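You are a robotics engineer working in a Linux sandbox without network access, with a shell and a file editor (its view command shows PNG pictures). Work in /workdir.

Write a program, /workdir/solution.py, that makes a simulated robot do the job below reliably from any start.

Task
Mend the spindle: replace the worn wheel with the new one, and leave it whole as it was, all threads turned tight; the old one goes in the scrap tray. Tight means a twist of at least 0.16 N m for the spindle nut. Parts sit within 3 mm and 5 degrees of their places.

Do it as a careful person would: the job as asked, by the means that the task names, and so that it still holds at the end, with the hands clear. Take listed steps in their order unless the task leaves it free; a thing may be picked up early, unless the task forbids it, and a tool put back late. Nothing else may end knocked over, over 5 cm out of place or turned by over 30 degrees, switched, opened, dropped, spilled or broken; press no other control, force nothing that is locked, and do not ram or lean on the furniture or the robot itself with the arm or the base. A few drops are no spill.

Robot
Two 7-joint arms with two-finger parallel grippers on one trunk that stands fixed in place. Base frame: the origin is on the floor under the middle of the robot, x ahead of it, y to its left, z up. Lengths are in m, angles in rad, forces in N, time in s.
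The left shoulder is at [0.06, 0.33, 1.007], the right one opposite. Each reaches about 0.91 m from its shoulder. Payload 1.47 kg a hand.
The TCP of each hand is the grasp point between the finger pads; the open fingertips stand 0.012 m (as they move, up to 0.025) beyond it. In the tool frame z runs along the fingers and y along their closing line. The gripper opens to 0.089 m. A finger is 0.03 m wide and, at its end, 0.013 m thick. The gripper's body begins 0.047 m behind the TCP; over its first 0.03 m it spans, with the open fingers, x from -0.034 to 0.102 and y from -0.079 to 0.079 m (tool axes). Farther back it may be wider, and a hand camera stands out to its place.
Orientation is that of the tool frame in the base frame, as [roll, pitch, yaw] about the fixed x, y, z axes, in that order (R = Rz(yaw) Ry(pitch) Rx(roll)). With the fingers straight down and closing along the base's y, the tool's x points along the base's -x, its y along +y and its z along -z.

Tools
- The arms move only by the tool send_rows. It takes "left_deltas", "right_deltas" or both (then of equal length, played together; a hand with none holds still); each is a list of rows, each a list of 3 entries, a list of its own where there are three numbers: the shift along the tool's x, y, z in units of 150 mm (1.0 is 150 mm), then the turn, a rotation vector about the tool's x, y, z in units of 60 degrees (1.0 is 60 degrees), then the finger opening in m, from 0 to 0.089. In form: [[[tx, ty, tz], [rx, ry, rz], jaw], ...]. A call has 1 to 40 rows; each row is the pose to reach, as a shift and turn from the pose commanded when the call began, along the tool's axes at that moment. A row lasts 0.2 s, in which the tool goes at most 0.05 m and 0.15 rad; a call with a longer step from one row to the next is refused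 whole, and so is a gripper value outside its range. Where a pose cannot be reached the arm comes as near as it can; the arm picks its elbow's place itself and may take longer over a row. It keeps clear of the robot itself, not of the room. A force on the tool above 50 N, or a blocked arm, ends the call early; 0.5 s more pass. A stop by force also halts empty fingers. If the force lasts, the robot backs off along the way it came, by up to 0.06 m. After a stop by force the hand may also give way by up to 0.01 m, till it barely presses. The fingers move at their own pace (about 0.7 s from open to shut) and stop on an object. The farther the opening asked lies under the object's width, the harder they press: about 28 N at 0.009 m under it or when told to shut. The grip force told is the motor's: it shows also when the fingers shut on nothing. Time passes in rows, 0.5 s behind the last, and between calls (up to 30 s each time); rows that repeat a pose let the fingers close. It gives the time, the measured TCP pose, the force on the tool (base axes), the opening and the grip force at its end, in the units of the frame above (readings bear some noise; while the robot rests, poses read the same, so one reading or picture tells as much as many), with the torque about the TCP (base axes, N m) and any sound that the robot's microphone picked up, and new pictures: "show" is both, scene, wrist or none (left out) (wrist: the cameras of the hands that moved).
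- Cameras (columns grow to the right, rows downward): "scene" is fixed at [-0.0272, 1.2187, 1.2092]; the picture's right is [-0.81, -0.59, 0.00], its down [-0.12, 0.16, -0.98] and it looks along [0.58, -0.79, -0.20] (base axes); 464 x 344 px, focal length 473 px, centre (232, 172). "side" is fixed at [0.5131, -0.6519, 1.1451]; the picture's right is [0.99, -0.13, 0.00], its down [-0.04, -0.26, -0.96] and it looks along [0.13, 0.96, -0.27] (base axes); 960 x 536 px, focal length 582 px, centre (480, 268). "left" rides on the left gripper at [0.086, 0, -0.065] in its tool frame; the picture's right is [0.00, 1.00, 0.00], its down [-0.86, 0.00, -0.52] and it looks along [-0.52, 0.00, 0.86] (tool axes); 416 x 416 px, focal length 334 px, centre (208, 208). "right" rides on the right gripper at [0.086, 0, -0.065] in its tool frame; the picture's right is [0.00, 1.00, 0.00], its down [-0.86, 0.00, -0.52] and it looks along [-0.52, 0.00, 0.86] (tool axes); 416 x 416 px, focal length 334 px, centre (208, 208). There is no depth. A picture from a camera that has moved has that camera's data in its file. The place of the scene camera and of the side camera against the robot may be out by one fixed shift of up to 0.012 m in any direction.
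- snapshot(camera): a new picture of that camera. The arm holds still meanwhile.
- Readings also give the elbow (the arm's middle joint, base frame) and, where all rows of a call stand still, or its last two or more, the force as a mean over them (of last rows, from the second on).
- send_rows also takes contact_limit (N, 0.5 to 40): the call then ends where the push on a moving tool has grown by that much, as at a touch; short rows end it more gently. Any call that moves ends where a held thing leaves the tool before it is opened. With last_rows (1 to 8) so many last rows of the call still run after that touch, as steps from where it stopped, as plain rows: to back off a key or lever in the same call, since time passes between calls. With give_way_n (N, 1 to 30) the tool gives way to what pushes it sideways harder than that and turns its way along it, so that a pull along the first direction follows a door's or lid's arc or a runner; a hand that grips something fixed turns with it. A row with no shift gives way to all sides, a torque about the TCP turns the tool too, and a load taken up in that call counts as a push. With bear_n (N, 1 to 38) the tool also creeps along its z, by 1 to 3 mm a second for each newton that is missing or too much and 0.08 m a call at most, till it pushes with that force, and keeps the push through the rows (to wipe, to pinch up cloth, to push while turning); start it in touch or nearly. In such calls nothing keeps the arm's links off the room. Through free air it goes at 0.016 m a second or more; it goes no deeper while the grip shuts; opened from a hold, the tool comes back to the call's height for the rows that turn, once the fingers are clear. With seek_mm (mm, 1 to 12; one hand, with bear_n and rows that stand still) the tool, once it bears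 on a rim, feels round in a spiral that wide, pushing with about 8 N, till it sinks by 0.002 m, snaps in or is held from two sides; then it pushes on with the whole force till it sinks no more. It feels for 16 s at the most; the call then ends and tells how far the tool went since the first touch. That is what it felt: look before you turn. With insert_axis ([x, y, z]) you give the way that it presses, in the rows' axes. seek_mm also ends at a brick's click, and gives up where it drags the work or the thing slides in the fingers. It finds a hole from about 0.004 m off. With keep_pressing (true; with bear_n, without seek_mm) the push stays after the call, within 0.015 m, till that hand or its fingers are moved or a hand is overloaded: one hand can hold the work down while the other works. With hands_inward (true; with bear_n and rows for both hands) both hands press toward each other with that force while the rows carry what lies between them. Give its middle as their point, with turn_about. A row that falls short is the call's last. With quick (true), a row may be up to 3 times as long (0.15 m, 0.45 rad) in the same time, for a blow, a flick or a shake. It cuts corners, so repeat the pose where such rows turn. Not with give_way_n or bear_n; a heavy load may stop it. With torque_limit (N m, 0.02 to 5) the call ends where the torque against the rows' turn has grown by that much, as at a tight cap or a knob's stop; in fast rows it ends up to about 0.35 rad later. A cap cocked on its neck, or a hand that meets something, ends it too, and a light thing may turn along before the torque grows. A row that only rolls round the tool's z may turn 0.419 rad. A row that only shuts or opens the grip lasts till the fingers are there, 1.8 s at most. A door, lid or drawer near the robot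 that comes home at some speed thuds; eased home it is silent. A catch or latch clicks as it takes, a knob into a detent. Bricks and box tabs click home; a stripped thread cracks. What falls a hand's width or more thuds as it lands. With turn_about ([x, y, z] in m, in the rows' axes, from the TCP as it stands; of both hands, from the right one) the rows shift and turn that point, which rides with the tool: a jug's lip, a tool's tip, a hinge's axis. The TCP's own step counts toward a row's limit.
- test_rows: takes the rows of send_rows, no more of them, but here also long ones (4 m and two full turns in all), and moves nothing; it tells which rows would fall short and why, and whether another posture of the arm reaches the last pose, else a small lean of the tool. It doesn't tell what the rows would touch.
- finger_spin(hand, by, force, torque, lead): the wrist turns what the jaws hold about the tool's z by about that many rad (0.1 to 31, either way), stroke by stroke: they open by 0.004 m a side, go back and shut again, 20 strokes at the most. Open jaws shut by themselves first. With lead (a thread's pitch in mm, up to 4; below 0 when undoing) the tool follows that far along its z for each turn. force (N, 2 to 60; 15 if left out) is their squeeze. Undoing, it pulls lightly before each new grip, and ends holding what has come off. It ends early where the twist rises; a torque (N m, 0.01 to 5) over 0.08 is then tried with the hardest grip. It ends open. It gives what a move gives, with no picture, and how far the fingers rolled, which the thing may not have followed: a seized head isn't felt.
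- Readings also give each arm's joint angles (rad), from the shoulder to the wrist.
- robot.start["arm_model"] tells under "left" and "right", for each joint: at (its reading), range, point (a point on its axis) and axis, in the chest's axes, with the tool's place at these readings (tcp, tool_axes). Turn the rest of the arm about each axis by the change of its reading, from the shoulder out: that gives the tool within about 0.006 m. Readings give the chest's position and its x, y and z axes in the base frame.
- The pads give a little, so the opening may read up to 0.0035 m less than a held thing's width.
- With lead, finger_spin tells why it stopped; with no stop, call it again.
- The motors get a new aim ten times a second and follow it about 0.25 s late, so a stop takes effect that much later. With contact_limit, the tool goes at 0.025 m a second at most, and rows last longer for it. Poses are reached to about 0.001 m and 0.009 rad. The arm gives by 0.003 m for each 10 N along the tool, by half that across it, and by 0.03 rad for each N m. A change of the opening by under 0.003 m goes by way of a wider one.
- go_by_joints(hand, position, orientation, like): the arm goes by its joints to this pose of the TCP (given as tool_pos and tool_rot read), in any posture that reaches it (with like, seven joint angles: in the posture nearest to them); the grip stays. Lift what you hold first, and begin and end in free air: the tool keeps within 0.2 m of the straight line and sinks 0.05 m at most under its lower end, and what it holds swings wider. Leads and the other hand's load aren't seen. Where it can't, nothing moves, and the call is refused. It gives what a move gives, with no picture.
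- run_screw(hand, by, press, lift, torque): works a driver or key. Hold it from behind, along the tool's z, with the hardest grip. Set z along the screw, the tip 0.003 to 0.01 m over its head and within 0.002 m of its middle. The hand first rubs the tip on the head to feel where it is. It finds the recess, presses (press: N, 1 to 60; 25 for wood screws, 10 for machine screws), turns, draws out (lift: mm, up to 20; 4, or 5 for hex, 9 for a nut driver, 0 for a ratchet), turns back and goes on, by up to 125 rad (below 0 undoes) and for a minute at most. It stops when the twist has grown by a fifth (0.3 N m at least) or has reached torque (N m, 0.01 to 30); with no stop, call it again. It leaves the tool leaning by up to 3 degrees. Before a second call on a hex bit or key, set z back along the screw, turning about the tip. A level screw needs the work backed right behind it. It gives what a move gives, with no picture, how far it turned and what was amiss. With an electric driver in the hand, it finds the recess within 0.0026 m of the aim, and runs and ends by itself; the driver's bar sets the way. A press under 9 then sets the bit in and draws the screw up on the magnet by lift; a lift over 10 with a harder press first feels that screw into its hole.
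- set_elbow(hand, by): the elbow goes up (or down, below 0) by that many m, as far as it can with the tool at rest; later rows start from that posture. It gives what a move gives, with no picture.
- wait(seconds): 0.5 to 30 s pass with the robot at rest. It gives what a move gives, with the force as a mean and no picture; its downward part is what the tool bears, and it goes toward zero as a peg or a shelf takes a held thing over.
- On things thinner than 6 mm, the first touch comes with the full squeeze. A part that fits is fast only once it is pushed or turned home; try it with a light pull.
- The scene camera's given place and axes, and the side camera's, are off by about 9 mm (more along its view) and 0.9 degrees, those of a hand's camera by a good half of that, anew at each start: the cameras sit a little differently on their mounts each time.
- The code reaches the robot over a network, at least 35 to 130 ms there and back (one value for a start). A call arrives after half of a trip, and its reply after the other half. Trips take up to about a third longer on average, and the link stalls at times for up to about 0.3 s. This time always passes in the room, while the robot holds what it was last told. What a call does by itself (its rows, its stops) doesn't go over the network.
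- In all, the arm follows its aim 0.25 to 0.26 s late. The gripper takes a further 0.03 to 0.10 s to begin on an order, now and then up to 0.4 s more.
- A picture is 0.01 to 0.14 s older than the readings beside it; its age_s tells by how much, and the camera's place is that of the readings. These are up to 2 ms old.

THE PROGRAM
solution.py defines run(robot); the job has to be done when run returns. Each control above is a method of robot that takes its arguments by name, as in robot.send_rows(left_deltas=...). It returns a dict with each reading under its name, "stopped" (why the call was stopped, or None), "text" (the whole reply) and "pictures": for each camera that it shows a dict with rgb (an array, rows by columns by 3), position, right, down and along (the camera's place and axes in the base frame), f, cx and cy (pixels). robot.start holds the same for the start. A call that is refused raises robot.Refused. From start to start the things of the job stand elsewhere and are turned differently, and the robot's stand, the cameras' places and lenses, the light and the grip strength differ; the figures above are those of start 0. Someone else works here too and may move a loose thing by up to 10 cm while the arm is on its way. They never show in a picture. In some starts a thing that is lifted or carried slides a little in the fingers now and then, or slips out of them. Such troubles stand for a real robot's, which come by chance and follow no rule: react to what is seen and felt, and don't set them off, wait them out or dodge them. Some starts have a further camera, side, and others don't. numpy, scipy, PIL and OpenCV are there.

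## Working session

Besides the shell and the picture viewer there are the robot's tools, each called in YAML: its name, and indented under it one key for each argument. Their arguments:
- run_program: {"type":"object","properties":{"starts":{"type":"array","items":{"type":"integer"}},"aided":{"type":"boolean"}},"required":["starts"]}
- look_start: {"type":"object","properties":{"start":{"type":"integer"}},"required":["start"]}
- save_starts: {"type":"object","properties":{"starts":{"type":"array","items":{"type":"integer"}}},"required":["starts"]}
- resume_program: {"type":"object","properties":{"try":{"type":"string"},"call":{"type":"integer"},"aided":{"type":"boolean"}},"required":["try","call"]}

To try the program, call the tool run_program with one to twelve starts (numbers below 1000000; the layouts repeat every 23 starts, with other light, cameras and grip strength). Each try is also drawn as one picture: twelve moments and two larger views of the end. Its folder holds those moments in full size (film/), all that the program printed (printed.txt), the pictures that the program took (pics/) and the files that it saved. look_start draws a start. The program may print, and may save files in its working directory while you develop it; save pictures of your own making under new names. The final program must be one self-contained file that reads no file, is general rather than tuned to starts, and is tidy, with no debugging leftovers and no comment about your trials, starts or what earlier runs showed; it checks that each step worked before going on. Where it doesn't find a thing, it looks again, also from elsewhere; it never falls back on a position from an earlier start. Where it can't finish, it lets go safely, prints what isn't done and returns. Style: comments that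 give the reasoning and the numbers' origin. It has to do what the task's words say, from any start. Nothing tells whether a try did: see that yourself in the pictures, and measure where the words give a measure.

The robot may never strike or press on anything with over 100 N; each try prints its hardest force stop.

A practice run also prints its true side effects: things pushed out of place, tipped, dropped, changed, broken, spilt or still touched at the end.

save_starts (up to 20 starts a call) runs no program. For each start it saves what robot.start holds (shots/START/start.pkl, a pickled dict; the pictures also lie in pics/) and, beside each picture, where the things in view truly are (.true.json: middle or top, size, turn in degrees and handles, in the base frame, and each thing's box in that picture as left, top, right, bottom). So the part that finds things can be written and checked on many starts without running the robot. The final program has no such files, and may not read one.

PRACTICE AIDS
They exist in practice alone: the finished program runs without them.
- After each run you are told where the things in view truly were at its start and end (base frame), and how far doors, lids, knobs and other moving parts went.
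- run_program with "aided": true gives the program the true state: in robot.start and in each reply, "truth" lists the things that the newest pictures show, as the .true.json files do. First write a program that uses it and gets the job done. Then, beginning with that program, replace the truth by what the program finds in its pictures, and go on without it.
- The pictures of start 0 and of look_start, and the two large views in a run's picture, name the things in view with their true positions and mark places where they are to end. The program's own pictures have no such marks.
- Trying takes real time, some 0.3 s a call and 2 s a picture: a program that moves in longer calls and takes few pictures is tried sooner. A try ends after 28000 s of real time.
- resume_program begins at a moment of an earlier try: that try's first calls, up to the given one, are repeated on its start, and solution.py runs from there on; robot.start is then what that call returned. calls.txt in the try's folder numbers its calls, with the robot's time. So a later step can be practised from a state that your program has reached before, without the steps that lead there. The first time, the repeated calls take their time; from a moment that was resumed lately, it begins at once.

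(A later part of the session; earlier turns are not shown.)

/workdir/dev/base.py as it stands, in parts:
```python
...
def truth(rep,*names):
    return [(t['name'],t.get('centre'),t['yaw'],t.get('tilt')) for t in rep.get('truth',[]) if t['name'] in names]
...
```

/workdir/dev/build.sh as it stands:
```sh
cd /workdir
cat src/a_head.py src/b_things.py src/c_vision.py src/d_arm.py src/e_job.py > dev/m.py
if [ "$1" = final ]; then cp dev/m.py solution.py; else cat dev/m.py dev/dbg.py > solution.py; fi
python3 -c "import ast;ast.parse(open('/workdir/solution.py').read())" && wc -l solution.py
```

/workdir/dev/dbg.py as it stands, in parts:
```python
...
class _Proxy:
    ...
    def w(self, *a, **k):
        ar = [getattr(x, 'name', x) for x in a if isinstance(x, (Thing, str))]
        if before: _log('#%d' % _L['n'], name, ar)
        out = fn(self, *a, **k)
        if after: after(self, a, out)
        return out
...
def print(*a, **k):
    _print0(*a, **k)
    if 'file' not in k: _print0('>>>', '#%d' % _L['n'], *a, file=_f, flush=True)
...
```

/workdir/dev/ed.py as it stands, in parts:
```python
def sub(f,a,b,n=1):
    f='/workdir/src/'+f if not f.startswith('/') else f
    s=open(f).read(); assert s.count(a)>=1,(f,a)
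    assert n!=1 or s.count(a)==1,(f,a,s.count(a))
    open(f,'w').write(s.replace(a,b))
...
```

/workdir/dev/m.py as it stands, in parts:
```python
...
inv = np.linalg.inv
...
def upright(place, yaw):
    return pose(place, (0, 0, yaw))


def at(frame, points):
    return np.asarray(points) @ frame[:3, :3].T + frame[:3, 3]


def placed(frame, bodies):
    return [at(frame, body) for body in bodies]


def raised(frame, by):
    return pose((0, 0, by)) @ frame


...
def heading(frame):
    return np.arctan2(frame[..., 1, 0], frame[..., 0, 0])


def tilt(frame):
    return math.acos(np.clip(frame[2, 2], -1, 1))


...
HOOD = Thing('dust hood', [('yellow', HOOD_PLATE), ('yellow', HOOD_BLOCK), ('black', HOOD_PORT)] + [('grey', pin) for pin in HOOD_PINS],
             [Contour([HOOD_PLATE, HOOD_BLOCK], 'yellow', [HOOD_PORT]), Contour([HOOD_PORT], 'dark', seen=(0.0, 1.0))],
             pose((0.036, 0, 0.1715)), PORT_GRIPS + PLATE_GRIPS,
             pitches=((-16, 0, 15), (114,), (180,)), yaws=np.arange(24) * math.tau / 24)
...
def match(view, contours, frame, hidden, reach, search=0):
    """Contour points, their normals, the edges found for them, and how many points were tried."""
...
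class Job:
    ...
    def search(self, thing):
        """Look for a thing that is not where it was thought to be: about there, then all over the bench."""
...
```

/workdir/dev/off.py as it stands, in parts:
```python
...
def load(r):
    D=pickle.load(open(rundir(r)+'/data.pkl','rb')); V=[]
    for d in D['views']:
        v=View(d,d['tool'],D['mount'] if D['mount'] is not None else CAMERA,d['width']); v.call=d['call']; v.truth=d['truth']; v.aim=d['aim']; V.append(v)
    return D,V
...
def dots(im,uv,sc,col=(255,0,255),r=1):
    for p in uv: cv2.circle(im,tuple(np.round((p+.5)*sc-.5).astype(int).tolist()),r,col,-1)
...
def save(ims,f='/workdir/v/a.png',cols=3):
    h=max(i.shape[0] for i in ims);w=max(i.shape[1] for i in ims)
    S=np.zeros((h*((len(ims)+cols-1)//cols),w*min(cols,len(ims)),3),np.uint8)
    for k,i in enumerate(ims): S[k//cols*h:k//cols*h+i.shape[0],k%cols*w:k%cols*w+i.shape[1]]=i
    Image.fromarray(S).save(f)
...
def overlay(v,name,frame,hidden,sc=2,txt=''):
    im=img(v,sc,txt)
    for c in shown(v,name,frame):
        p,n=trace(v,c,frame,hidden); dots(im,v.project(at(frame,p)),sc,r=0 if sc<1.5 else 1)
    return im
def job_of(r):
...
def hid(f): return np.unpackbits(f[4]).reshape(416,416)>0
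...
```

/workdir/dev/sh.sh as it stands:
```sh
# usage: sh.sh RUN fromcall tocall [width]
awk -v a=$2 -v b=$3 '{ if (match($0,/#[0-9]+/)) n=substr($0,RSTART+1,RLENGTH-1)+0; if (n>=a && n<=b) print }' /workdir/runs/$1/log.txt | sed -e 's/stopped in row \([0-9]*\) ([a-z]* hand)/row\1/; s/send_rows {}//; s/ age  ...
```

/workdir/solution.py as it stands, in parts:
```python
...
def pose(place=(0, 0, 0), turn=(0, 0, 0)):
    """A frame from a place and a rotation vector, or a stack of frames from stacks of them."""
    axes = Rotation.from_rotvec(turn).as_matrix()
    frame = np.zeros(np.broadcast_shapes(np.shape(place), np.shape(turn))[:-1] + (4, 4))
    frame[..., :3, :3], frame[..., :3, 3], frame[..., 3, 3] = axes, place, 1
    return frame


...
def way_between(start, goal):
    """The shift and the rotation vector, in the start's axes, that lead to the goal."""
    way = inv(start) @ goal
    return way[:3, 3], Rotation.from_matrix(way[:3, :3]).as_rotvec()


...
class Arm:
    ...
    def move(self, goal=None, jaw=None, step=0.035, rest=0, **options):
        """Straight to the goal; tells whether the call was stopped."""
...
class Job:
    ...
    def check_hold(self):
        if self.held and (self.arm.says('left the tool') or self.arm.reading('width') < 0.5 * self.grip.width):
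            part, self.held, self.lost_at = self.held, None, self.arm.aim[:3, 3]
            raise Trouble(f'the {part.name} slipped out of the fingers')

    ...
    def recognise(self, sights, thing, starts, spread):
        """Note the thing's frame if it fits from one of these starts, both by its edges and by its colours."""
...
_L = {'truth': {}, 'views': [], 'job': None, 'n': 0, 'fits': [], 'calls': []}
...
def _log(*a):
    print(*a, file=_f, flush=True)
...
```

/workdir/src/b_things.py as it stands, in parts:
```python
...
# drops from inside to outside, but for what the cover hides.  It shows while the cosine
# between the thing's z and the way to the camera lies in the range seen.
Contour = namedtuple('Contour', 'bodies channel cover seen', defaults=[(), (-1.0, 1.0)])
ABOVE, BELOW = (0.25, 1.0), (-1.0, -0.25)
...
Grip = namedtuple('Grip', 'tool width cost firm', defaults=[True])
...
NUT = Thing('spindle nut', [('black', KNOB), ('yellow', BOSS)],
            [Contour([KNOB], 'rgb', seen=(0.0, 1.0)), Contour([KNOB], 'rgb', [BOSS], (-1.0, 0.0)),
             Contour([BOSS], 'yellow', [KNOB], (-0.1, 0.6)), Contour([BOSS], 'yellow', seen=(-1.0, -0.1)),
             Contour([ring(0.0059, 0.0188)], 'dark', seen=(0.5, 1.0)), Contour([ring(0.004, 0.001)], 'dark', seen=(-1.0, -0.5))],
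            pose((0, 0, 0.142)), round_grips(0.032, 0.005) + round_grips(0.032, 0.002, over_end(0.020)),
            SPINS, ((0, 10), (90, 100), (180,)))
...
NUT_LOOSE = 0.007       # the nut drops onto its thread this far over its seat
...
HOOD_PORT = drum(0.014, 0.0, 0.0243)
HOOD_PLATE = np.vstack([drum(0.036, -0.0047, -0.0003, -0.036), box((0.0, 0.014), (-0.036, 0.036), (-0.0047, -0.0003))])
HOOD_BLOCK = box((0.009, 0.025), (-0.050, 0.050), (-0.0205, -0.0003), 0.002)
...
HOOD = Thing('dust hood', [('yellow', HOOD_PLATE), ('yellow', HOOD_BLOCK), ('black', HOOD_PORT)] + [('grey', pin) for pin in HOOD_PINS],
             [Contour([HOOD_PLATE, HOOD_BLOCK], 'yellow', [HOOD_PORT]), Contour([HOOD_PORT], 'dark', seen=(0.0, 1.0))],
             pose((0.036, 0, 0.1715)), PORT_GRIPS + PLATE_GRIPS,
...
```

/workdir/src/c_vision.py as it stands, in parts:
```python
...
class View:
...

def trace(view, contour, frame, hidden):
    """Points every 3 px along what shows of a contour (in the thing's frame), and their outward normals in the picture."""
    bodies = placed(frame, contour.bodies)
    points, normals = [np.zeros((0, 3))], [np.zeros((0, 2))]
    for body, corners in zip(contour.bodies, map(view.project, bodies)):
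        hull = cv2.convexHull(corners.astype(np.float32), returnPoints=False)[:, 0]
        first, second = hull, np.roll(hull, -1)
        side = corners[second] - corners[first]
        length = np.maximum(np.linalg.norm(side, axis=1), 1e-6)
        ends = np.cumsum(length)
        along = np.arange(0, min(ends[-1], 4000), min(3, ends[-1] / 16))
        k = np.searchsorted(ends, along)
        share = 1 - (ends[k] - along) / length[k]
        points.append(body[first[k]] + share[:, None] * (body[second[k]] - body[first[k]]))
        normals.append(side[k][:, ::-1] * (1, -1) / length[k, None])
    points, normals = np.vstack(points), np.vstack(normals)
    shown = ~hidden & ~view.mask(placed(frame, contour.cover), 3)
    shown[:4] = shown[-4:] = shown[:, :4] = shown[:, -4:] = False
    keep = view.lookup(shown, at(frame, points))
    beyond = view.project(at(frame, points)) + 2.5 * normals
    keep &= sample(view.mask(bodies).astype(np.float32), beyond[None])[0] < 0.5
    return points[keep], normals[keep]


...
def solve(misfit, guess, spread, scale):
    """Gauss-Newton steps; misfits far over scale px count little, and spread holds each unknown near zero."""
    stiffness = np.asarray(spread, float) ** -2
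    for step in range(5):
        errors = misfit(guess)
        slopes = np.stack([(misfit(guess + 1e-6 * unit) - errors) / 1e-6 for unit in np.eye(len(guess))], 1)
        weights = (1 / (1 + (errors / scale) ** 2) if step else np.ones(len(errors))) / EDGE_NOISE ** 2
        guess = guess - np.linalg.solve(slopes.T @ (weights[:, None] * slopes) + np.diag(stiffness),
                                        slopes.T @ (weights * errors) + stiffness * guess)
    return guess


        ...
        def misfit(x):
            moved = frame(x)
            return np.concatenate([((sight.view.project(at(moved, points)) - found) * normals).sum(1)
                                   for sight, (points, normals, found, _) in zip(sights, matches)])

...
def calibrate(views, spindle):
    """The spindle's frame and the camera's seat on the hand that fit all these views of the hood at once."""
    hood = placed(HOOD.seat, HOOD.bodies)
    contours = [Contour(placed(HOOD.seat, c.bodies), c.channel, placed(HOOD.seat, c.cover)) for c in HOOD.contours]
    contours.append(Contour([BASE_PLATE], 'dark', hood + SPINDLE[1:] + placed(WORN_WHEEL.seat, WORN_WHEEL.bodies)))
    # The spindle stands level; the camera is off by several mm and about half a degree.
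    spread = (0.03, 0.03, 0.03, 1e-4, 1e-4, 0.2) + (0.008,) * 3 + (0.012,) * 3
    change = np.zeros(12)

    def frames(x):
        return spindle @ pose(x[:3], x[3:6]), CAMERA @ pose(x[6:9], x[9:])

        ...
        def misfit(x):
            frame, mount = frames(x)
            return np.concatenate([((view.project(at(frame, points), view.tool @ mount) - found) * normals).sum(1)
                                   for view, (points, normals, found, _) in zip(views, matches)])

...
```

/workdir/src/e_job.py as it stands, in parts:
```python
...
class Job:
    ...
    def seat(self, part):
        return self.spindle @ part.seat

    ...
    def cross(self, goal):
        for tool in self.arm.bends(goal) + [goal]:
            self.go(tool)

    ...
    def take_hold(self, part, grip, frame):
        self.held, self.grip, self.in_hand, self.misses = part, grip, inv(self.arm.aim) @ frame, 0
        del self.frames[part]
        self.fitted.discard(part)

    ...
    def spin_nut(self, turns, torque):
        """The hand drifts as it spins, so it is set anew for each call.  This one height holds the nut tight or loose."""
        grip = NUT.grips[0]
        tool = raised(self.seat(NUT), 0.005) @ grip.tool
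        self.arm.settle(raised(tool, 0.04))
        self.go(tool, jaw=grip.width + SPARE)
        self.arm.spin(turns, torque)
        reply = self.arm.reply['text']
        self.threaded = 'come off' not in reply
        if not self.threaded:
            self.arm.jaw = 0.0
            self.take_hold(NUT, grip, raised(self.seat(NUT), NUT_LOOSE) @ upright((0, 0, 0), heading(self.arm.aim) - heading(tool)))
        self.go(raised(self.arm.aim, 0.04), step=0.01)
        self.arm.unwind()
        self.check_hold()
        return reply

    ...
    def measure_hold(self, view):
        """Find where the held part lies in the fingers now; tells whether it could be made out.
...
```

run_program:
  starts: [4,8,10,12,14,43,47,48,49,50]
  aided: true

```text
start 4: the program ran to its end; ended at 676 s after 264 calls; force stops 0; side effects: none; picture: runs/025_start4/film.png
truly, at the start (base frame, m): backing flange middle [0.705, 0.2, 0.82], turned -90.0 degrees; sanding drum middle [0.705, 0.2, 0.834], turned -90.0 degrees; spacer middle [0.705, 0.2, 0.849], turned -90.0 degrees; new wheel middle [0.624, 0.365, 0.748], turned 7.0 degrees; clamp flange middle [0.705, 0.2, 0.876], turned -90.0 degrees; spindle nut middle [0.705, 0.2, 0.892], turned -90.0 degrees; dust hood middle [0.718, 0.2, 0.909], turned -90.0 degrees; worn wheel middle [0.705, 0.2, 0.863], turned -90.0 degrees; scrap top [0.645, -0.1, 0.744], turned -90.0 degrees; scrap tray middle [0.645, -0.1, 0.755], turned -90.0 degrees
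truly, at the end (base frame, m): backing flange middle [0.705, 0.2, 0.82], turned -90.0 degrees; sanding drum middle [0.705, 0.2, 0.834], turned -90.0 degrees; spacer middle [0.705, 0.2, 0.849], turned -90.0 degrees; new wheel middle [0.705, 0.2, 0.863], turned 4.0 degrees; clamp flange middle [0.705, 0.2, 0.876], turned -99.0 degrees; spindle nut middle [0.705, 0.2, 0.892], turned -76.0 degrees; dust hood middle [0.718, 0.2, 0.909], turned -90.0 degrees; worn wheel middle [0.646, -0.099, 0.752], turned -93.0 degrees; scrap top [0.645, -0.1, 0.744], turned -90.0 degrees

start 8: the program ran to its end; ended at 659 s after 269 calls; force stops 0; side effects: none; picture: runs/025_start8/film.png
truly, at the start (base frame, m): backing flange middle [0.705, 0.2, 0.82], turned -90.0 degrees; sanding drum middle [0.705, 0.2, 0.834], turned -90.0 degrees; spacer middle [0.705, 0.2, 0.849], turned -90.0 degrees; new wheel middle [0.766, 0.427, 0.748], turned -118.0 degrees; clamp flange middle [0.705, 0.2, 0.876], turned -90.0 degrees; spindle nut middle [0.705, 0.2, 0.892], turned -90.0 degrees; dust hood middle [0.718, 0.2, 0.909], turned -90.0 degrees; worn wheel middle [0.705, 0.2, 0.863], turned -90.0 degrees; scrap top [0.645, -0.1, 0.744], turned -90.0 degrees
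truly, at the end (base frame, m): backing flange middle [0.705, 0.2, 0.82], turned -90.0 degrees; sanding drum middle [0.705, 0.2, 0.834], turned -90.0 degrees; spacer middle [0.705, 0.2, 0.849], turned -90.0 degrees; new wheel middle [0.705, 0.2, 0.863], turned -112.0 degrees; clamp flange middle [0.705, 0.2, 0.876], turned -136.0 degrees; spindle nut middle [0.705, 0.2, 0.892], turned -100.0 degrees; dust hood middle [0.718, 0.2, 0.909], turned -90.0 degrees; worn wheel middle [0.645, -0.1, 0.752], turned -90.0 degrees; scrap top [0.645, -0.1, 0.744], turned -90.0 degrees
Trying again: the spindle nut has slid in the fingers.

start 10: the program ran to its end; ended at 690 s after 273 calls; force stops 0; side effects: none; picture: runs/025_start10/film.png
truly, at the start (base frame, m): backing flange middle [0.705, 0.2, 0.82], turned -90.0 degrees; sanding drum middle [0.705, 0.2, 0.834], turned -90.0 degrees; spacer middle [0.705, 0.2, 0.849], turned -90.0 degrees; new wheel middle [0.666, 0.455, 0.748], turned -49.0 degrees; clamp flange middle [0.705, 0.2, 0.876], turned -90.0 degrees; spindle nut middle [0.705, 0.2, 0.892], turned -90.0 degrees; dust hood middle [0.718, 0.2, 0.909], turned -90.0 degrees; worn wheel middle [0.705, 0.2, 0.863], turned -90.0 degrees; scrap top [0.645, -0.1, 0.744], turned -90.0 degrees
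truly, at the end (base frame, m): backing flange middle [0.705, 0.2, 0.82], turned -90.0 degrees; sanding drum middle [0.705, 0.2, 0.834], turned -90.0 degrees; spacer middle [0.705, 0.2, 0.849], turned -90.0 degrees; new wheel middle [0.705, 0.2, 0.863], turned -47.0 degrees; clamp flange middle [0.705, 0.2, 0.876], turned -90.0 degrees; spindle nut middle [0.705, 0.2, 0.892], turned -88.0 degrees; dust hood middle [0.718, 0.2, 0.909], turned -90.0 degrees; worn wheel middle [0.644, -0.099, 0.752], turned -140.0 degrees; scrap top [0.645, -0.1, 0.744], turned -90.0 degrees
Trying again: the spindle nut has slid in the fingers.

start 12: the program ran to its end; ended at 696 s after 285 calls; force stops 0; side effects: none; picture: runs/025_start12/film.png
truly, at the start (base frame, m): backing flange middle [0.705, 0.25, 0.82], turned -90.0 degrees; sanding drum middle [0.705, 0.25, 0.834], turned -90.0 degrees; new wheel middle [0.698, 0.395, 0.748], turned -24.0 degrees; clamp flange middle [0.705, 0.25, 0.876], turned -90.0 degrees; spindle nut middle [0.705, 0.25, 0.892], turned -90.0 degrees; dust hood middle [0.718, 0.25, 0.909], turned -90.0 degrees; worn wheel middle [0.705, 0.25, 0.863], turned -90.0 degrees; scrap top [0.645, -0.05, 0.744], turned -90.0 degrees
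truly, at the end (base frame, m): backing flange middle [0.705, 0.25, 0.82], turned -90.0 degrees; sanding drum middle [0.705, 0.25, 0.834], turned -90.0 degrees; new wheel middle [0.705, 0.25, 0.863], turned -27.0 degrees; clamp flange middle [0.705, 0.25, 0.876], turned -91.0 degrees; spindle nut middle [0.705, 0.25, 0.892], turned -90.0 degrees; dust hood middle [0.718, 0.25, 0.909], turned -90.0 degrees; worn wheel middle [0.646, -0.051, 0.752], turned -94.0 degrees; scrap top [0.645, -0.05, 0.744], turned -90.0 degrees
Trying again: the spindle nut has slid in the fingers.
Trying again: the fingers met something over the new wheel.

start 14: the program ran to its end; ended at 790 s after 339 calls; force stops 0; side effects: none; picture: runs/025_start14/film.png
truly, at the start (base frame, m): backing flange middle [0.705, 0.2, 0.82], turned -90.0 degrees; sanding drum middle [0.705, 0.2, 0.834], turned -90.0 degrees; spacer middle [0.705, 0.2, 0.849], turned -90.0 degrees; new wheel middle [0.671, 0.435, 0.748], turned -62.0 degrees; clamp flange middle [0.705, 0.2, 0.876], turned -90.0 degrees; spindle nut middle [0.705, 0.2, 0.892], turned -90.0 degrees; dust hood middle [0.718, 0.2, 0.909], turned -90.0 degrees; worn wheel middle [0.705, 0.2, 0.863], turned -90.0 degrees; scrap top [0.645, -0.1, 0.744], turned -90.0 degrees
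truly, at the end (base frame, m): backing flange middle [0.705, 0.2, 0.82], turned -90.0 degrees; sanding drum middle [0.705, 0.2, 0.834], turned -90.0 degrees; spacer middle [0.705, 0.2, 0.849], turned -90.0 degrees; new wheel middle [0.705, 0.2, 0.863], turned -60.0 degrees; clamp flange middle [0.705, 0.2, 0.876], turned -51.0 degrees; spindle nut middle [0.705, 0.2, 0.892], turned -67.0 degrees; dust hood middle [0.718, 0.2, 0.909], turned -90.0 degrees; worn wheel middle [0.646, -0.101, 0.752], turned -99.0 degrees; scrap top [0.647, -0.101, 0.744], turned -90.0 degrees
Trying again: the dust hood slipped out of the fingers.
Trying again: the clamp flange slipped out of the fingers.
Trying again: the dust hood does not snap into the column.
Trying again: the dust hood has slid in the fingers.
Setting it down for a new grip: the grip on the dust hood does not serve where it is to go.

start 43: the program ran to its end; ended at 668 s after 265 calls; force stops 0; side effects: none; picture: runs/025_start43/film.png
truly, at the start (base frame, m): backing flange middle [0.705, 0.2, 0.82], turned -90.0 degrees; sanding drum middle [0.705, 0.2, 0.834], turned -90.0 degrees; spacer middle [0.705, 0.2, 0.849], turned -90.0 degrees; new wheel middle [0.657, 0.435, 0.748], turned -27.0 degrees; clamp flange middle [0.705, 0.2, 0.876], turned -90.0 degrees; spindle nut middle [0.705, 0.2, 0.892], turned -90.0 degrees; dust hood middle [0.718, 0.2, 0.909], turned -90.0 degrees; worn wheel middle [0.705, 0.2, 0.863], turned -90.0 degrees; scrap top [0.645, -0.1, 0.744], turned -90.0 degrees
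truly, at the end (base frame, m): backing flange middle [0.705, 0.2, 0.82], turned -90.0 degrees; sanding drum middle [0.705, 0.2, 0.834], turned -90.0 degrees; spacer middle [0.705, 0.2, 0.849], turned -90.0 degrees; new wheel middle [0.705, 0.2, 0.863], turned -31.0 degrees; clamp flange middle [0.705, 0.2, 0.876], turned -90.0 degrees; spindle nut middle [0.705, 0.2, 0.892], turned -89.0 degrees; dust hood middle [0.718, 0.2, 0.909], turned -90.0 degrees; worn wheel middle [0.646, -0.1, 0.752], turned -126.0 degrees; scrap top [0.645, -0.1, 0.744], turned -90.0 degrees

start 47: the program ran to its end; ended at 716 s after 270 calls; force stops 0; side effects: none; picture: runs/025_start47/film.png
truly, at the start (base frame, m): backing flange middle [0.705, 0.2, 0.82], turned -90.0 degrees; sanding drum middle [0.705, 0.2, 0.834], turned -90.0 degrees; spacer middle [0.705, 0.2, 0.849], turned -90.0 degrees; new wheel middle [0.62, 0.335, 0.748], turned -51.0 degrees; clamp flange middle [0.705, 0.2, 0.876], turned -90.0 degrees; spindle nut middle [0.705, 0.2, 0.892], turned -90.0 degrees; dust hood middle [0.718, 0.2, 0.909], turned -90.0 degrees; worn wheel middle [0.705, 0.2, 0.863], turned -90.0 degrees; scrap top [0.645, -0.1, 0.744], turned -90.0 degrees
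truly, at the end (base frame, m): backing flange middle [0.705, 0.2, 0.82], turned -90.0 degrees; sanding drum middle [0.705, 0.2, 0.834], turned -90.0 degrees; spacer middle [0.705, 0.2, 0.849], turned -90.0 degrees; new wheel middle [0.705, 0.2, 0.863], turned -48.0 degrees; clamp flange middle [0.705, 0.2, 0.876], turned -43.0 degrees; spindle nut middle [0.705, 0.2, 0.892], turned -103.0 degrees; dust hood middle [0.718, 0.2, 0.909], turned -90.0 degrees; worn wheel middle [0.646, -0.101, 0.752], turned -128.0 degrees; scrap top [0.645, -0.1, 0.744], turned -90.0 degrees
Trying again: the spindle nut has slid in the fingers.

start 48: the program ran to its end; ended at 746 s after 319 calls; force stops 0; side effects: none; picture: runs/025_start48/film.png
truly, at the start (base frame, m): backing flange middle [0.705, 0.2, 0.82], turned -90.0 degrees; sanding drum middle [0.705, 0.2, 0.834], turned -90.0 degrees; spacer middle [0.705, 0.2, 0.849], turned -90.0 degrees; new wheel middle [0.738, 0.378, 0.748], turned -133.0 degrees; clamp flange middle [0.705, 0.2, 0.876], turned -90.0 degrees; spindle nut middle [0.705, 0.2, 0.892], turned -90.0 degrees; dust hood middle [0.718, 0.2, 0.909], turned -90.0 degrees; worn wheel middle [0.705, 0.2, 0.863], turned -90.0 degrees; scrap top [0.645, -0.1, 0.744], turned -90.0 degrees
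truly, at the end (base frame, m): backing flange middle [0.705, 0.2, 0.82], turned -90.0 degrees; sanding drum middle [0.705, 0.2, 0.834], turned -90.0 degrees; spacer middle [0.705, 0.2, 0.849], turned -90.0 degrees; new wheel middle [0.705, 0.2, 0.863], turned -134.0 degrees; clamp flange middle [0.705, 0.2, 0.876], turned -57.0 degrees; spindle nut middle [0.705, 0.2, 0.892], turned -78.0 degrees; dust hood middle [0.718, 0.2, 0.909], turned -90.0 degrees; worn wheel middle [0.645, -0.1, 0.752], turned -91.0 degrees; scrap top [0.646, -0.1, 0.744], turned -90.0 degrees
Trying again: the clamp flange slipped out of the fingers.
Trying again: the fingers did not shut across the clamp flange.

start 49: the program ran to its end; ended at 682 s after 265 calls; force stops 0; side effects: none; picture: runs/025_start49/film.png
truly, at the start (base frame, m): backing flange middle [0.705, 0.25, 0.82], turned -90.0 degrees; sanding drum middle [0.705, 0.25, 0.834], turned -90.0 degrees; new wheel middle [0.629, 0.395, 0.748], turned 121.0 degrees; clamp flange middle [0.705, 0.25, 0.876], turned -90.0 degrees; spindle nut middle [0.705, 0.25, 0.892], turned -90.0 degrees; dust hood middle [0.718, 0.25, 0.909], turned -90.0 degrees; worn wheel middle [0.705, 0.25, 0.863], turned -90.0 degrees; scrap top [0.645, -0.05, 0.744], turned -90.0 degrees
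truly, at the end (base frame, m): backing flange middle [0.705, 0.25, 0.82], turned -90.0 degrees; sanding drum middle [0.705, 0.25, 0.834], turned -90.0 degrees; new wheel middle [0.705, 0.25, 0.863], turned 120.0 degrees; clamp flange middle [0.705, 0.25, 0.876], turned -90.0 degrees; spindle nut middle [0.705, 0.25, 0.892], turned -91.0 degrees; dust hood middle [0.718, 0.25, 0.909], turned -90.0 degrees; worn wheel middle [0.644, -0.051, 0.752], turned -89.0 degrees; scrap top [0.645, -0.05, 0.744], turned -90.0 degrees

start 50: the program ran to its end; ended at 715 s after 277 calls; force stops 0; side effects: none; picture: runs/025_start50/film.png
truly, at the start (base frame, m): backing flange middle [0.705, 0.2, 0.82], turned -90.0 degrees; sanding drum middle [0.705, 0.2, 0.834], turned -90.0 degrees; spacer middle [0.705, 0.2, 0.849], turned -90.0 degrees; new wheel middle [0.624, 0.365, 0.748], turned 7.0 degrees; clamp flange middle [0.705, 0.2, 0.876], turned -90.0 degrees; spindle nut middle [0.705, 0.2, 0.892], turned -90.0 degrees; dust hood middle [0.718, 0.2, 0.909], turned -90.0 degrees; worn wheel middle [0.705, 0.2, 0.863], turned -90.0 degrees; scrap top [0.645, -0.1, 0.744], turned -90.0 degrees
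truly, at the end (base frame, m): backing flange middle [0.705, 0.2, 0.82], turned -90.0 degrees; sanding drum middle [0.705, 0.2, 0.834], turned -90.0 degrees; spacer middle [0.705, 0.2, 0.849], turned -90.0 degrees; new wheel middle [0.705, 0.2, 0.863], turned 6.0 degrees; clamp flange middle [0.705, 0.2, 0.876], turned -104.0 degrees; spindle nut middle [0.705, 0.2, 0.892], turned -89.0 degrees; dust hood middle [0.718, 0.2, 0.909], turned -90.0 degrees; worn wheel middle [0.646, -0.1, 0.752], turned -134.0 degrees; scrap top [0.645, -0.1, 0.744], turned -90.0 degrees
Trying again: the spindle nut has slid in the fingers.
```

```bash
cd /workdir; for r in 8 10 12 47 50; do grep -B2 -A3 "nut has slid" runs/025_start$r/log.txt | grep "hold\|finger_spin" | sed -e 's/  */ /g' | cut -c1-170; done; echo; bash dev/sh.sh 025_start14 255 339 200 | grep -v "bare True"; grep -h "out of reach\|REFUSED" runs/025*/log.txt | cut -c1-220
```

```text
 #82 hold spindle nut True [0.8, 0.8, 0.8, 0.48, 0.41, 0.49, 0.43, 0.43, 0.14, 0.43, 0.3] [ 2.3 -0. 28.4] rot [-0.4 0.9 0.3] err [ 1.6 -0.4 -0.3] true [0.63, 0.057, 0.925
 #87 hold spindle nut True [0.88, 0.87, 0.86] [ 1.6 0.1 29.1] rot [-0.6 0.7 0. ] err [ 1.2 -1.1 0.5] true [0.628, 0.061, 0.917] tilt 1/0.4 age 0
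 #87 hold spindle nut True [1.0, 1.0, 0.55] [-0.4 -0.1 28.3] rot [0. 0.4 0.5] err [-0.1 0.1 -0.5] true [0.687, 0.344, 0.926] tilt 1/0.5 age 0
 #92 hold spindle nut True [1.0, 1.0, 0.55] [-0.3 -0.1 28.3] rot [0. 0.5 0.6] err [-0.3 -0.7 0.1] true [0.687, 0.345, 0.919] tilt 0/0.1 age 0
 #82 hold spindle nut True [0.95, 0.95, 0.57] [-0.4 0. 29.7] rot [-0.5 0.1 -0.6] err [-0.8 -0.7 -0.5] true [0.649, 0.106, 0.926] tilt 0/0.1 age 0
 #87 hold spindle nut True [0.95, 0.94, 0.93] [-0.3 0.1 29.6] rot [-0.7 0.2 -0.9] err [-0. -0.4 -1.1] true [0.648, 0.107, 0.92] tilt 0/0.3 age 0
 #87 hold spindle nut True [0.84, 0.84, 0.42] [-0.2 0.1 26.3] rot [-0.2 -0.1 -0.3] err [-0.2 -0.1 -0.2] true [0.63, 0.06, 0.926] tilt 0/0.2 age 0
 #92 hold spindle nut True [0.85, 0.84, 0.85] [ 0.1 0.1 26.1] rot [-0.2 0.1 -0.7] err [ 0.2 -0.3 0.8] true [0.63, 0.059, 0.919] tilt 0/0.2 age 0
 #87 hold spindle nut True [0.98, 0.98, 0.52] [-1.5 0.4 26.2] rot [-0.1 0.2 0.1] err [ 0.6 -0.2 -0.4] true [0.626, 0.059, 0.926] tilt 0/0.4 age 0
 #92 hold spindle nut True [0.97, 0.97, 0.97] [-1.3 0.5 26.1] rot [-0.3 0.4 0.6] err [ 0.2 -1. -0.1] true [0.627, 0.06, 0.919] tilt 0/0.5 age 0

 #259 finger_spin {'by': 12.566370614359172} [0.7051, 0.2006, 0.9126] 0.0479 [0.1, -0.3, -0.4] ['fingers rolled: 11.711', 'strokes: 6', 'stopped: the twist at the wrist rose to the torque asked for']
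 #265 on_spindle nut True [0.98, 0.98] off seat [-0.1 0.4 0.1] err [ 0.3 0.7 -1.5] true [0.705, 0.2, 0.892] tilt 0/0.4
#265 bring ['hood', 'spindle']
#265 take_up ['hood', 'spindle']
 grip ('yaw -8 lean 25', 'w', 0.028, 'cost 0.2')
 #270 spot hood True [0.94, 0.09, 0.21] err [ 1.9 1.6 -1.7] true [0.584, 0.528, 0.755] tilt 17/16.4
#274 put_on_column []
 #280 hold hood True [0.91, 0.35, 0.32, 0.24, 0.25, 0.76, 0.27, 0.39, 0.27, 0.34, 0.86, 0.36, 0.33, 0.29, 0.26] [-6.1 1.2 30.7] rot [ 4.3 -9.5 -59. ] err [-1.1 1.5 -3.1] true [0.718, 0.201, 0.939] til
 #282 [0.7416, 0.2, 0.949] 0.0279 [0.9, 0.5, 0.4] ['row3: touch']
 gap 7.8
 #283 send_rows {'bear_n': 12, 'seek_mm': 3} [0.7394, 0.2039, 0.944] 0.0279 [0.4, 0.3, 0.9] ['the left tool went since the first touch: [-0.003, 0.003, -0.0058]', 'row3: it sank and bears again, or is
 gap 2.8
 gap 2.7
>>> #285 Trying again: the hood does not snap into the column.
#287 put_on_column []
 #290 hold hood True [0.71, 0.3, 0.35, 0.24, 0.3, 0.52, 0.27, 0.27, 0.25, 0.31, 0.86, 0.3, 0.33, 0.22, 0.27] [-4.2 0.3 29.9] rot [ -1. -0.1 -60.1] err [ 0.2 0.3 -2.2] true [0.72, 0.199, 0.938] tilt 9/
>>> #290 Trying again: the hood has slid in the fingers.
#292 put_on_column []
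>>> #292 Setting it down for a new grip: the grip on the hood does not serve where it is to go.
#292 put_on_bench []
 #297 hold hood True [0.89, 0.57, 0.81, 0.22, 0.24, 0.92, 0.29, 0.62, 0.23, 0.27, 0.91, 0.27, 0.93, 0.23, 0.3] [-5.2 0.2 31.8] rot [ -0.8 -0.5 -63. ] err [-0.2 0.7 -2.8] true [0.685, 0.398, 0.925] til
 #300 hold hood True [0.89, 0.67, 0.72, 0.21, 0.24, 0.9, 0.37, 0.64, 0.22, 0.27, 0.89, 0.37, 0.84, 0.25, 0.31] [-5.1 0.2 31.9] rot [ -0.9 -0.6 -63.1] err [ 0.7 1. -1.5] true [0.684, 0.397, 0.79] tilt 
 #302 [0.6947, 0.4088, 0.7928] 0.0279 [0.0, 0.4, 0.1] ['row4: touch']
 #306 spot hood True [0.93, 0.17, 0.27] err [ 0.1 0.6 -3. ] true [0.684, 0.398, 0.755] tilt 17/16.8
 lowered at tilt 16 yaw -4 lean 17
#306 take_up ['hood', 'spindle']
 grip ('yaw -4 lean 24', 'w', 0.028, 'cost 0.2')
 #312 spot hood True [0.94, 0.12, 0.23] err [ 0.1 0.7 -2.5] true [0.684, 0.398, 0.755] tilt 17/16.3
#316 put_on_column []
 #322 hold hood True [0.91, 0.33, 0.36, 0.23, 0.24, 0.76, 0.26, 0.35, 0.26, 0.3, 0.92, 0.36, 0.36, 0.3, 0.26] [-4.1 0.1 29.4] rot [ 4.3 -9. -60.2] err [ 0.4 0.7 -2.5] true [0.718, 0.2, 0.94] tilt 0/1.
 #324 [0.74, 0.2003, 0.9481] 0.0279 [-0.8, -0.2, -0.5] ['row3: touch']
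 gap 8.5
 #325 send_rows {'bear_n': 12, 'seek_mm': 3} [0.7396, 0.2013, 0.9385] 0.0279 [-0.5, -0.9, -0.2] ['the left tool went since the first touch: [-0.0003, 0.0007, -0.0009]', 'heard: snap', 'row3: it sank a
 #331 on_spindle hood True [0.94, 0.94] off seat [-0.5 -0. -0.5] err [-0. 0.4 -2. ] true [0.718, 0.2, 0.909] tilt 0/0.2
 #335 spot scrap tray True [1.0] err [ 0.5 0.7 -1.9]
 #337 spot worn wheel True [1.0] err [ 0.7 -0.2 -1.4] true [0.646, -0.101, 0.752] tilt 0/0.2
#337 bring ['worn wheel', 'tray']
#337 withdraw []
calls 339 cpu 29
```

```bash
cd /workdir && for r in runs/02[345]_start*; do grep -A7 "put_on_column" $r/log.txt | python3 -c "
import sys,re
t=sys.stdin.read()
for b in t.split('put_on_column')[1:]:
    h=re.search(r'hold dust hood \w+ \[(.*?)\] (\[.*?\]) rot (\[.*?\]) err (\[.*?\])',b); g=re.findall(r'gap ([-\d.]+)',b); w=re.search(r'first touch: (\[.*?\])',b)
    if h: print('$r'[5:],max(map(float,h[1].split(','))),*[re.sub(' +',' ',x) for x in h.groups()[1:]],g,w and w[1],'snap' in b.replace('not snap',''))
"; done
```

```text
023_start0 0.89 [-2.1 0.3 27.3] [ 2.1 -4.1 -60. ] [ 0.5 0.5 -0.6] ['7.9'] [-0.0004, -0.0004, -0.0008] True
023_start10 0.94 [-3.5 0.3 29.3] [ 4.9 -8.9 -59.7] [-0.1 0.6 0.3] ['-0.4'] None True
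023_start13 0.93 [-1.2 -0. 28.4] [-1.8 -4.2 60. ] [-0.2 -0.1 0.1] ['9.3'] [-0.0009, -0.0004, -0.009] True
023_start14 0.91 [-5.8 1. 30.4] [ 4.4 -9.4 -59.1] [-0.1 1.2 -3.8] ['10.2'] [-0.0029, 0.0008, -0.0107] True
024_start12 0.9 [-1.4 0.4 28.9] [ 2. -4.3 -60. ] [-0.1 0.3 -0. ] ['-0.2'] None True
024_start4 0.92 [-5. -0.2 28.8] [ 5.5 -8.1 -75.5] [ 0.3 0. -0.9] ['-0.5'] None True
024_start41 0.93 [-3.8 -0.1 28.9] [ 4.3 -8.7 -60.2] [-0.5 0.7 -0.3] ['-1.7'] None True
024_start42 0.93 [-3.2 -0.6 30. ] [ 4.9 -8.7 -60. ] [ 0.7 1. -0.9] ['9.5'] [-0.0002, 0.0011, -0.0092] True
024_start44 0.92 [-4.1 -0.1 29. ] [ 5. -8.9 -59.9] [-0.1 0.6 0.9] ['-0.9'] None True
024_start45 0.94 [-3.3 -0. 29.2] [-4.9 -8.6 59.7] [ 0.6 1.1 -0.3] ['0.4'] None True
024_start46 0.91 [-1.5 -0.2 28.1] [ 2. -4.3 -59.9] [ 0.6 0.1 -0.6] ['0.7'] None True
024_start47 0.93 [-2.9 0. 28.8] [ 4.9 -8.6 -60.1] [ 0.3 0.9 -1.6] ['-0.5'] None True
024_start51 0.93 [-1.9 -0.1 28.1] [-2.2 -4.3 60. ] [-0.1 0.5 -0. ] ['7.7'] [-0.0008, 0.0001, -0.0009] True
024_start9 0.89 [-4.1 -0.3 30.9] [ 4.2 -7.8 -62.2] [1.1 0.6 0. ] ['9.9'] [-0.0001, 0.0008, -0.0009] True
025_start10 0.92 [-2.9 -0.1 29.8] [ 5.1 -8.7 -59.9] [ 0.7 0.5 -1.9] ['0.9'] None True
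025_start12 0.89 [-2.4 -0.1 28.2] [ 2.1 -4.1 -60.1] [ 0.7 0.4 -1.6] ['6.6'] [0.0, 0.0005, -0.0007] True
025_start14 0.91 [-6.1 1.2 30.7] [ 4.3 -9.5 -59. ] [-1.1 1.5 -3.1] ['7.8', '2.8', '2.7'] [-0.003, 0.003, -0.0058] False
025_start14 0.86 [-4.2 0.3 29.9] [ -1. -0.1 -60.1] [ 0.2 0.3 -2.2] [] None False
025_start14 0.93 [-5.2 0.2 31.8] [ -0.8 -0.5 -63. ] [-0.2 0.7 -2.8] [] None False
025_start14 0.92 [-4.1 0.1 29.4] [ 4.3 -9. -60.2] [ 0.4 0.7 -2.5] ['8.5'] [-0.0003, 0.0007, -0.0009] True
025_start4 0.95 [-5.3 0.6 29. ] [ 4.7 -9.3 -59.3] [-0.1 0.8 -1.7] ['9.7'] [0.0001, 0.0002, -0.0008] True
025_start43 0.91 [-4. -0. 29.] [ 4.8 -8.7 -59.8] [-0. 0.6 -2.2] ['-0.2'] None True
025_start47 0.93 [-4.2 -0. 29.2] [ 4.8 -8.7 -59.7] [ 0.2 0.8 -0. ] ['-0.4'] None True
025_start48 0.91 [-3.5 0.2 30. ] [ 4.9 -8.9 -59.8] [ 0.5 -0.5 -2.1] ['7.1'] [0.0001, 0.0002, -0.0008] True
025_start49 0.92 [-1.3 -0. 29.2] [ 2.3 -4.3 -60. ] [ 0.4 0.5 -0.5] ['-0.4'] None True
025_start50 0.93 [-4.8 1. 30.3] [ 4.8 -9.2 -59.3] [-0.9 0.6 -3. ] ['9.5'] [-0.0025, 0.0026, -0.011] True
025_start8 0.88 [-2.2 -0.3 28.4] [ 4.6 -8.2 -60. ] [ 1.1 -0.9 -0.3] ['0.6'] None True
```

```bash
cd /workdir/dev && cat > t_a.py <<'E'
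from off import *
ims=[]
for r,c in (('025_start14',280),('025_start14',322)):
    D,V=load(r)
    for k,v in enumerate(V):
        if v.call==c:
            F=[f for f in D['fits'] if f[0]==k]; f=max(F,key=lambda f:f[-1])
            im=overlay(v,f[1],f[6],hid(f),2.5)
            p,n,fo,t=match(v,HOOD.contours,f[6],hid(f),2); dots(im,fo,2.5,(0,160,255),1)
            ims.append(im[230:,130:])
            for f in F:
                if f[-1]>0.7: print(c,'%.2f'%f[-1],(inv(v.tool)@f[2])[:3,3]*1000,(inv(v.tool)@f[6])[:3,3]*1000)
save(ims,cols=2)
E
OMP_NUM_THREADS=1 python3 t_a.py | cut -c1-230
```

```text
280 0.91 [-3.81  0.   29.77] [-6.11  1.16 30.73]
280 0.76 [-5.03  0.   31.9 ] [-7.85  1.36 33.29]
280 0.86 [-3.04 -0.   27.45] [-5.42  0.17 30.41]
322 0.91 [-3.81  0.   29.77] [-5.06  1.17 30.23]
322 0.76 [-5.03  0.   31.9 ] [-6.65  1.16 32.92]
322 0.92 [-3.04  0.   27.45] [-4.07  0.09 29.42]
```

View /workdir/v/a.png

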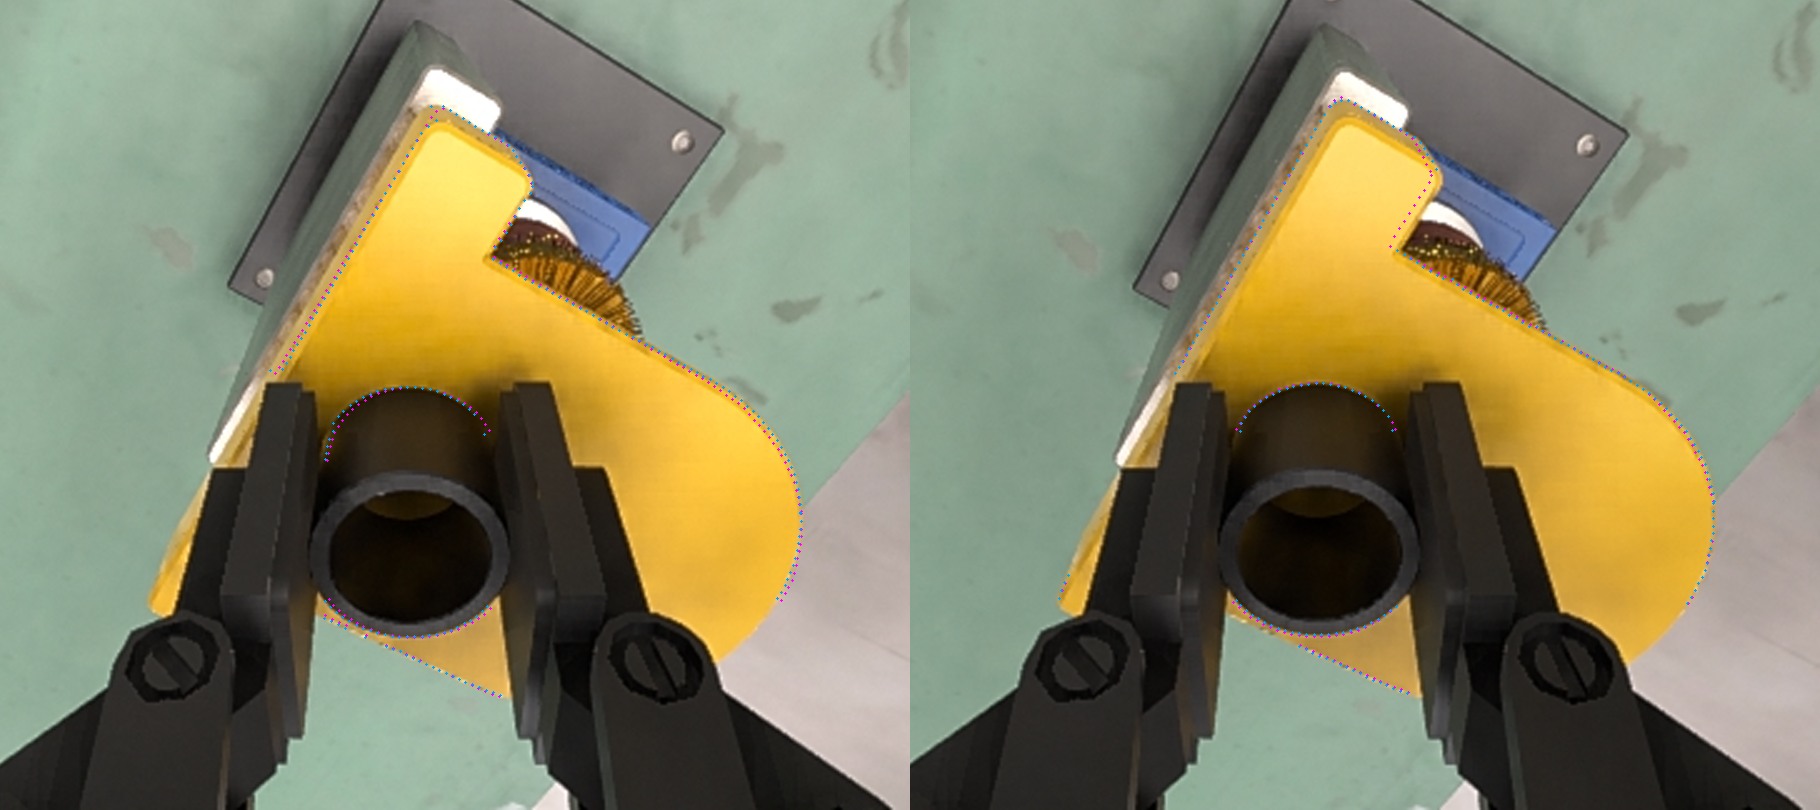

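```bash
cd /workdir && cat > dev/t_hh.py <<'E'
"""hood: calibration + in-hand error on recorded runs"""
from off import *
import multiprocessing as mp
def one(r):
    D,V=load(r); n,s0,_=D['cal']; sp,mount,share=calibrate(V[:n],s0)
    tr=V[1].truth['dust hood']; e0=(at(sp@HOOD.seat,(-0.023,0,-0.0025))-tr['centre'])*1000
    j=job_of(r)[0]; out=[]; done=set()
    for f in D['fits']:
        k,name,start,spread=f[:4]
        if name!='dust hood' or spread[0]!=0.005 or k in done: continue
        done.add(k); v=V[k]; v.camera=v.tool@mount; q=v.truth.get(name)
        if q is None or abs(q['centre'][2]-0.94)>0.004 or q['tilt']>2: continue
        j.held=HOOD; j.grip=Grip(None,0.028,0); j.in_hand=inv(v.tool)@start; ok=j.measure_hold(v); fr=v.tool@j.in_hand
        out.append(np.r_[(at(fr,(-0.023,0,-0.0025))-q['centre'])*1000-e0,j.in_hand[1,3]*1000,math.degrees(tilt(fr)),ok])
    return r,e0,share,out
if __name__=='__main__':
    cv2.setNumThreads(1)
    runs=[x.split('/')[-2] for p in sys.argv[1:] for x in sorted(glob.glob('/workdir/runs/%s*/data.pkl'%p))]
    with mp.Pool(2) as p: R=p.map(one,runs)
    E=np.array([x[1] for x in R]); H=np.array([o for x in R for o in x[3]])
    print('cal',E.mean(0),E.std(0),'share',min(x[2] for x in R)); print('hold',len(H),H.mean(0),H.std(0),np.abs(H).max(0))
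    for x in R:
        for o in x[3]:
            if np.hypot(*o[:2])>1.2 or abs(o[2])>1.6: print(x[0],x[1],o)
E
cd dev; OMP_NUM_THREADS=1 python3 t_hh.py 023 024 025; cd ..; python3 - <<'E'
import sys; sys.path.insert(0,'dev')
from ed import *
sub('b_things.py',"""# between the thing's z and the way to the camera lies in the range seen.
Contour = namedtuple('Contour', 'bodies channel cover seen', defaults=[(), (-1.0, 1.0)])""","""# between the thing's z and the way to the camera lies in the range seen.  A glossy
# body's faces mirror the room at a grazing angle, so its outline is unsure behind them.
Contour = namedtuple('Contour', 'bodies channel cover seen glossy', defaults=[(), (-1.0, 1.0), False])""")
sub('b_things.py',"[Contour([HOOD_PLATE, HOOD_BLOCK], 'yellow', [HOOD_PORT]), Contour(","[Contour([HOOD_PLATE, HOOD_BLOCK], 'yellow', [HOOD_PORT], glossy=True), Contour(")
sub('c_vision.py',"""        points.append(body[first[k]] + share[:, None] * (body[second[k]] - body[first[k]]))
        normals.append(side[k][:, ::-1] * (1, -1) / length[k, None])
""","""        edges = body[second[k]] - body[first[k]]
        rim = body[first[k]] + share[:, None] * edges
        sure = ~grazed(body, rim, edges, at(inv(frame), view.camera[:3, 3])) if contour.glossy else slice(None)
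        points.append(rim[sure])
        normals.append((side[k][:, ::-1] * (1, -1) / length[k, None])[sure])
""")
sub('c_vision.py',"""def trace(view, contour""",'''def unit(vectors):
    return vectors / np.maximum(np.linalg.norm(vectors, axis=-1, keepdims=True), 1e-9)


def grazed(body, points, edges, eye):
    """Which points on a body's edges the eye sees past a face of over 8 mm, at under 10 degrees to it."""
    aside = unit(np.cross(edges, eye - points))
    nearer, off = (np.einsum('nkj,nj->nk', body - points[:, None], way) for way in (unit(np.cross(aside, edges)), aside))
    return ((nearer > 0.008) & (np.abs(off) < 0.17 * nearer)).any(1)


def trace(view, contour''')
sub('c_vision.py',"contours = [Contour(placed(HOOD.seat, c.bodies), c.channel, placed(HOOD.seat, c.cover)) for c in HOOD.contours]","contours = [Contour(placed(HOOD.seat, c.bodies), c.channel, placed(HOOD.seat, c.cover), glossy=c.glossy) for c in HOOD.contours]")
sub('c_vision.py',"(misfit(guess + 1e-6 * unit) - errors) / 1e-6 for unit in np.eye(len(guess))]","(misfit(guess + nudge) - errors) / 1e-6 for nudge in 1e-6 * np.eye(len(guess))]")
sub('e_job.py',"self.take_hold(NUT, grip, raised(self.seat(NUT), NUT_LOOSE) @ upright((0, 0, 0), heading(self.arm.aim) - heading(tool)))","self.take_hold(NUT, grip, self.arm.aim @ inv(grip.tool))")
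E
bash dev/build.sh; cd dev; OMP_NUM_THREADS=1 python3 t_hh.py 023 024 025
```

```text
cal [ 0.13 -0.02 -0.57] [0.36 0.29 0.75] share 0.9440022740193291
hold 25 [ 0.09  0.5  -0.44  0.11  0.67  1.  ] [0.67 0.46 0.7  0.42 0.32 0.  ] [1.59 1.17 1.94 1.16 1.61 1.  ]
023_start14 [ 0.53  0.29 -1.87] [-0.57  0.94 -1.94  0.98  0.85  1.  ]
024_start9 [-0.27 -0.22  0.25] [ 1.38  0.83 -0.19 -0.29  1.61  1.  ]
025_start14 [ 0.51  0.33 -1.63] [-1.59  1.17 -1.49  1.16  0.82  1.  ]
025_start50 [ 0.52 -0.43 -1.12] [-1.4   1.05 -1.83  1.03  0.33  1.  ]
1720 solution.py
cal [ 0.18 -0.03 -0.7 ] [0.34 0.29 0.71] share 0.9505124450951684
hold 25 [-0.23  0.58 -0.62  0.28  0.92  1.  ] [0.46 0.38 0.61 0.37 0.38 0.  ] [0.97 1.28 1.82 0.82 1.77 1.  ]
023_start14 [ 0.52  0.29 -1.85] [ 0.19  0.45 -1.63  0.5   1.34  1.  ]
024_start45 [ 0.77 -0.05 -1.12] [-0.68  1.03  0.44 -0.54  0.73  1.  ]
024_start51 [ 0.09 -0.51 -0.49] [-0.52  1.28  0.2  -0.64  1.26  1.  ]
024_start9 [-0.14 -0.23 -0.06] [ 0.86  0.95 -0.42  0.14  1.77  1.  ]
025_start50 [ 0.56 -0.45 -1.23] [-0.97  0.96 -1.82  0.35  0.65  1.  ]
```

```bash
cd /workdir && cat > dev/x_drop.py <<'E'

# ======== practice only: drops parts on purpose
_go0 = Job.go
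def _go(self, goal, **kw):
    if 'rng' not in _L: _L['rng'] = np.random.default_rng(int(abs(self.robot.start['pictures']['scene']['position'][0]) * 1e5) + XSEED)
    g = _L['rng']
    if self.held and _L.get('drops', 0) < 3 and min(self.arm.aim[2, 3], goal[2, 3]) - self.level > 0.06 and self.held.name not in _L.setdefault('did', []) \
            and g.random() < XP.get(self.held.name, 0.015):
        _L['drops'] = _L.get('drops', 0) + 1; _L['did'].append(self.held.name)
        sh, tu = way_between(self.arm.aim, goal); u = g.random()
        self.arm.move(self.arm.aim @ pose(u * sh, u * tu)); self.arm.move(jaw=self.grip.width + 0.006); self.arm.move(jaw=0.0)
        _log('XDROP', self.held.name, at(inv(self.spindle), self.arm.aim[:3, 3]) * 1000)
        self.check_hold()
    return _go0(self, goal, **kw)
Job.go = _go
E
cat > dev/xbuild.sh <<'E'
cd /workdir; bash dev/build.sh; echo "XSEED=$1; XP=$2" >> solution.py; cat dev/x_drop.py >> solution.py
E
cat > dev/sum.sh <<'E'
# usage: sum.sh PREFIX
for r in /workdir/runs/$1_start*; do echo "== $(basename $r) $(tail -1 $r/log.txt)"; grep -h "XDROP\|>>>\|recognise.*True [2-9]\|recognise.*False [2-9]\|lowered at tilt \([2-9][0-9]\|1[0-9][0-9]\|10\) \|draw_out\|out of reach\|REFUSED" $r/log.txt | sed -e 's/  */ /g; s/spindle nut/nut/g; s/clamp flange/flange/g; s/dust hood/hood/g; s/array//; s/Trying again: the//; s/Setting it down for a new grip/REGRIP/; s/ out of the fingers//; s/ age 0//; s/ in the fingers//; s/True [0-9] \[[^]]*\]//; s/true \[[^]]*\]//; s/the grip on the \(.*\) does not serve where it is to go/\1 grip/; s/>>> //; s/recognise/rec/' | cut -c1-${2:-110}; done
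E
bash dev/xbuild.sh 1 "{'dust hood':0.12,'spindle nut':0.1}"
```

```text
1720 solution.py
```

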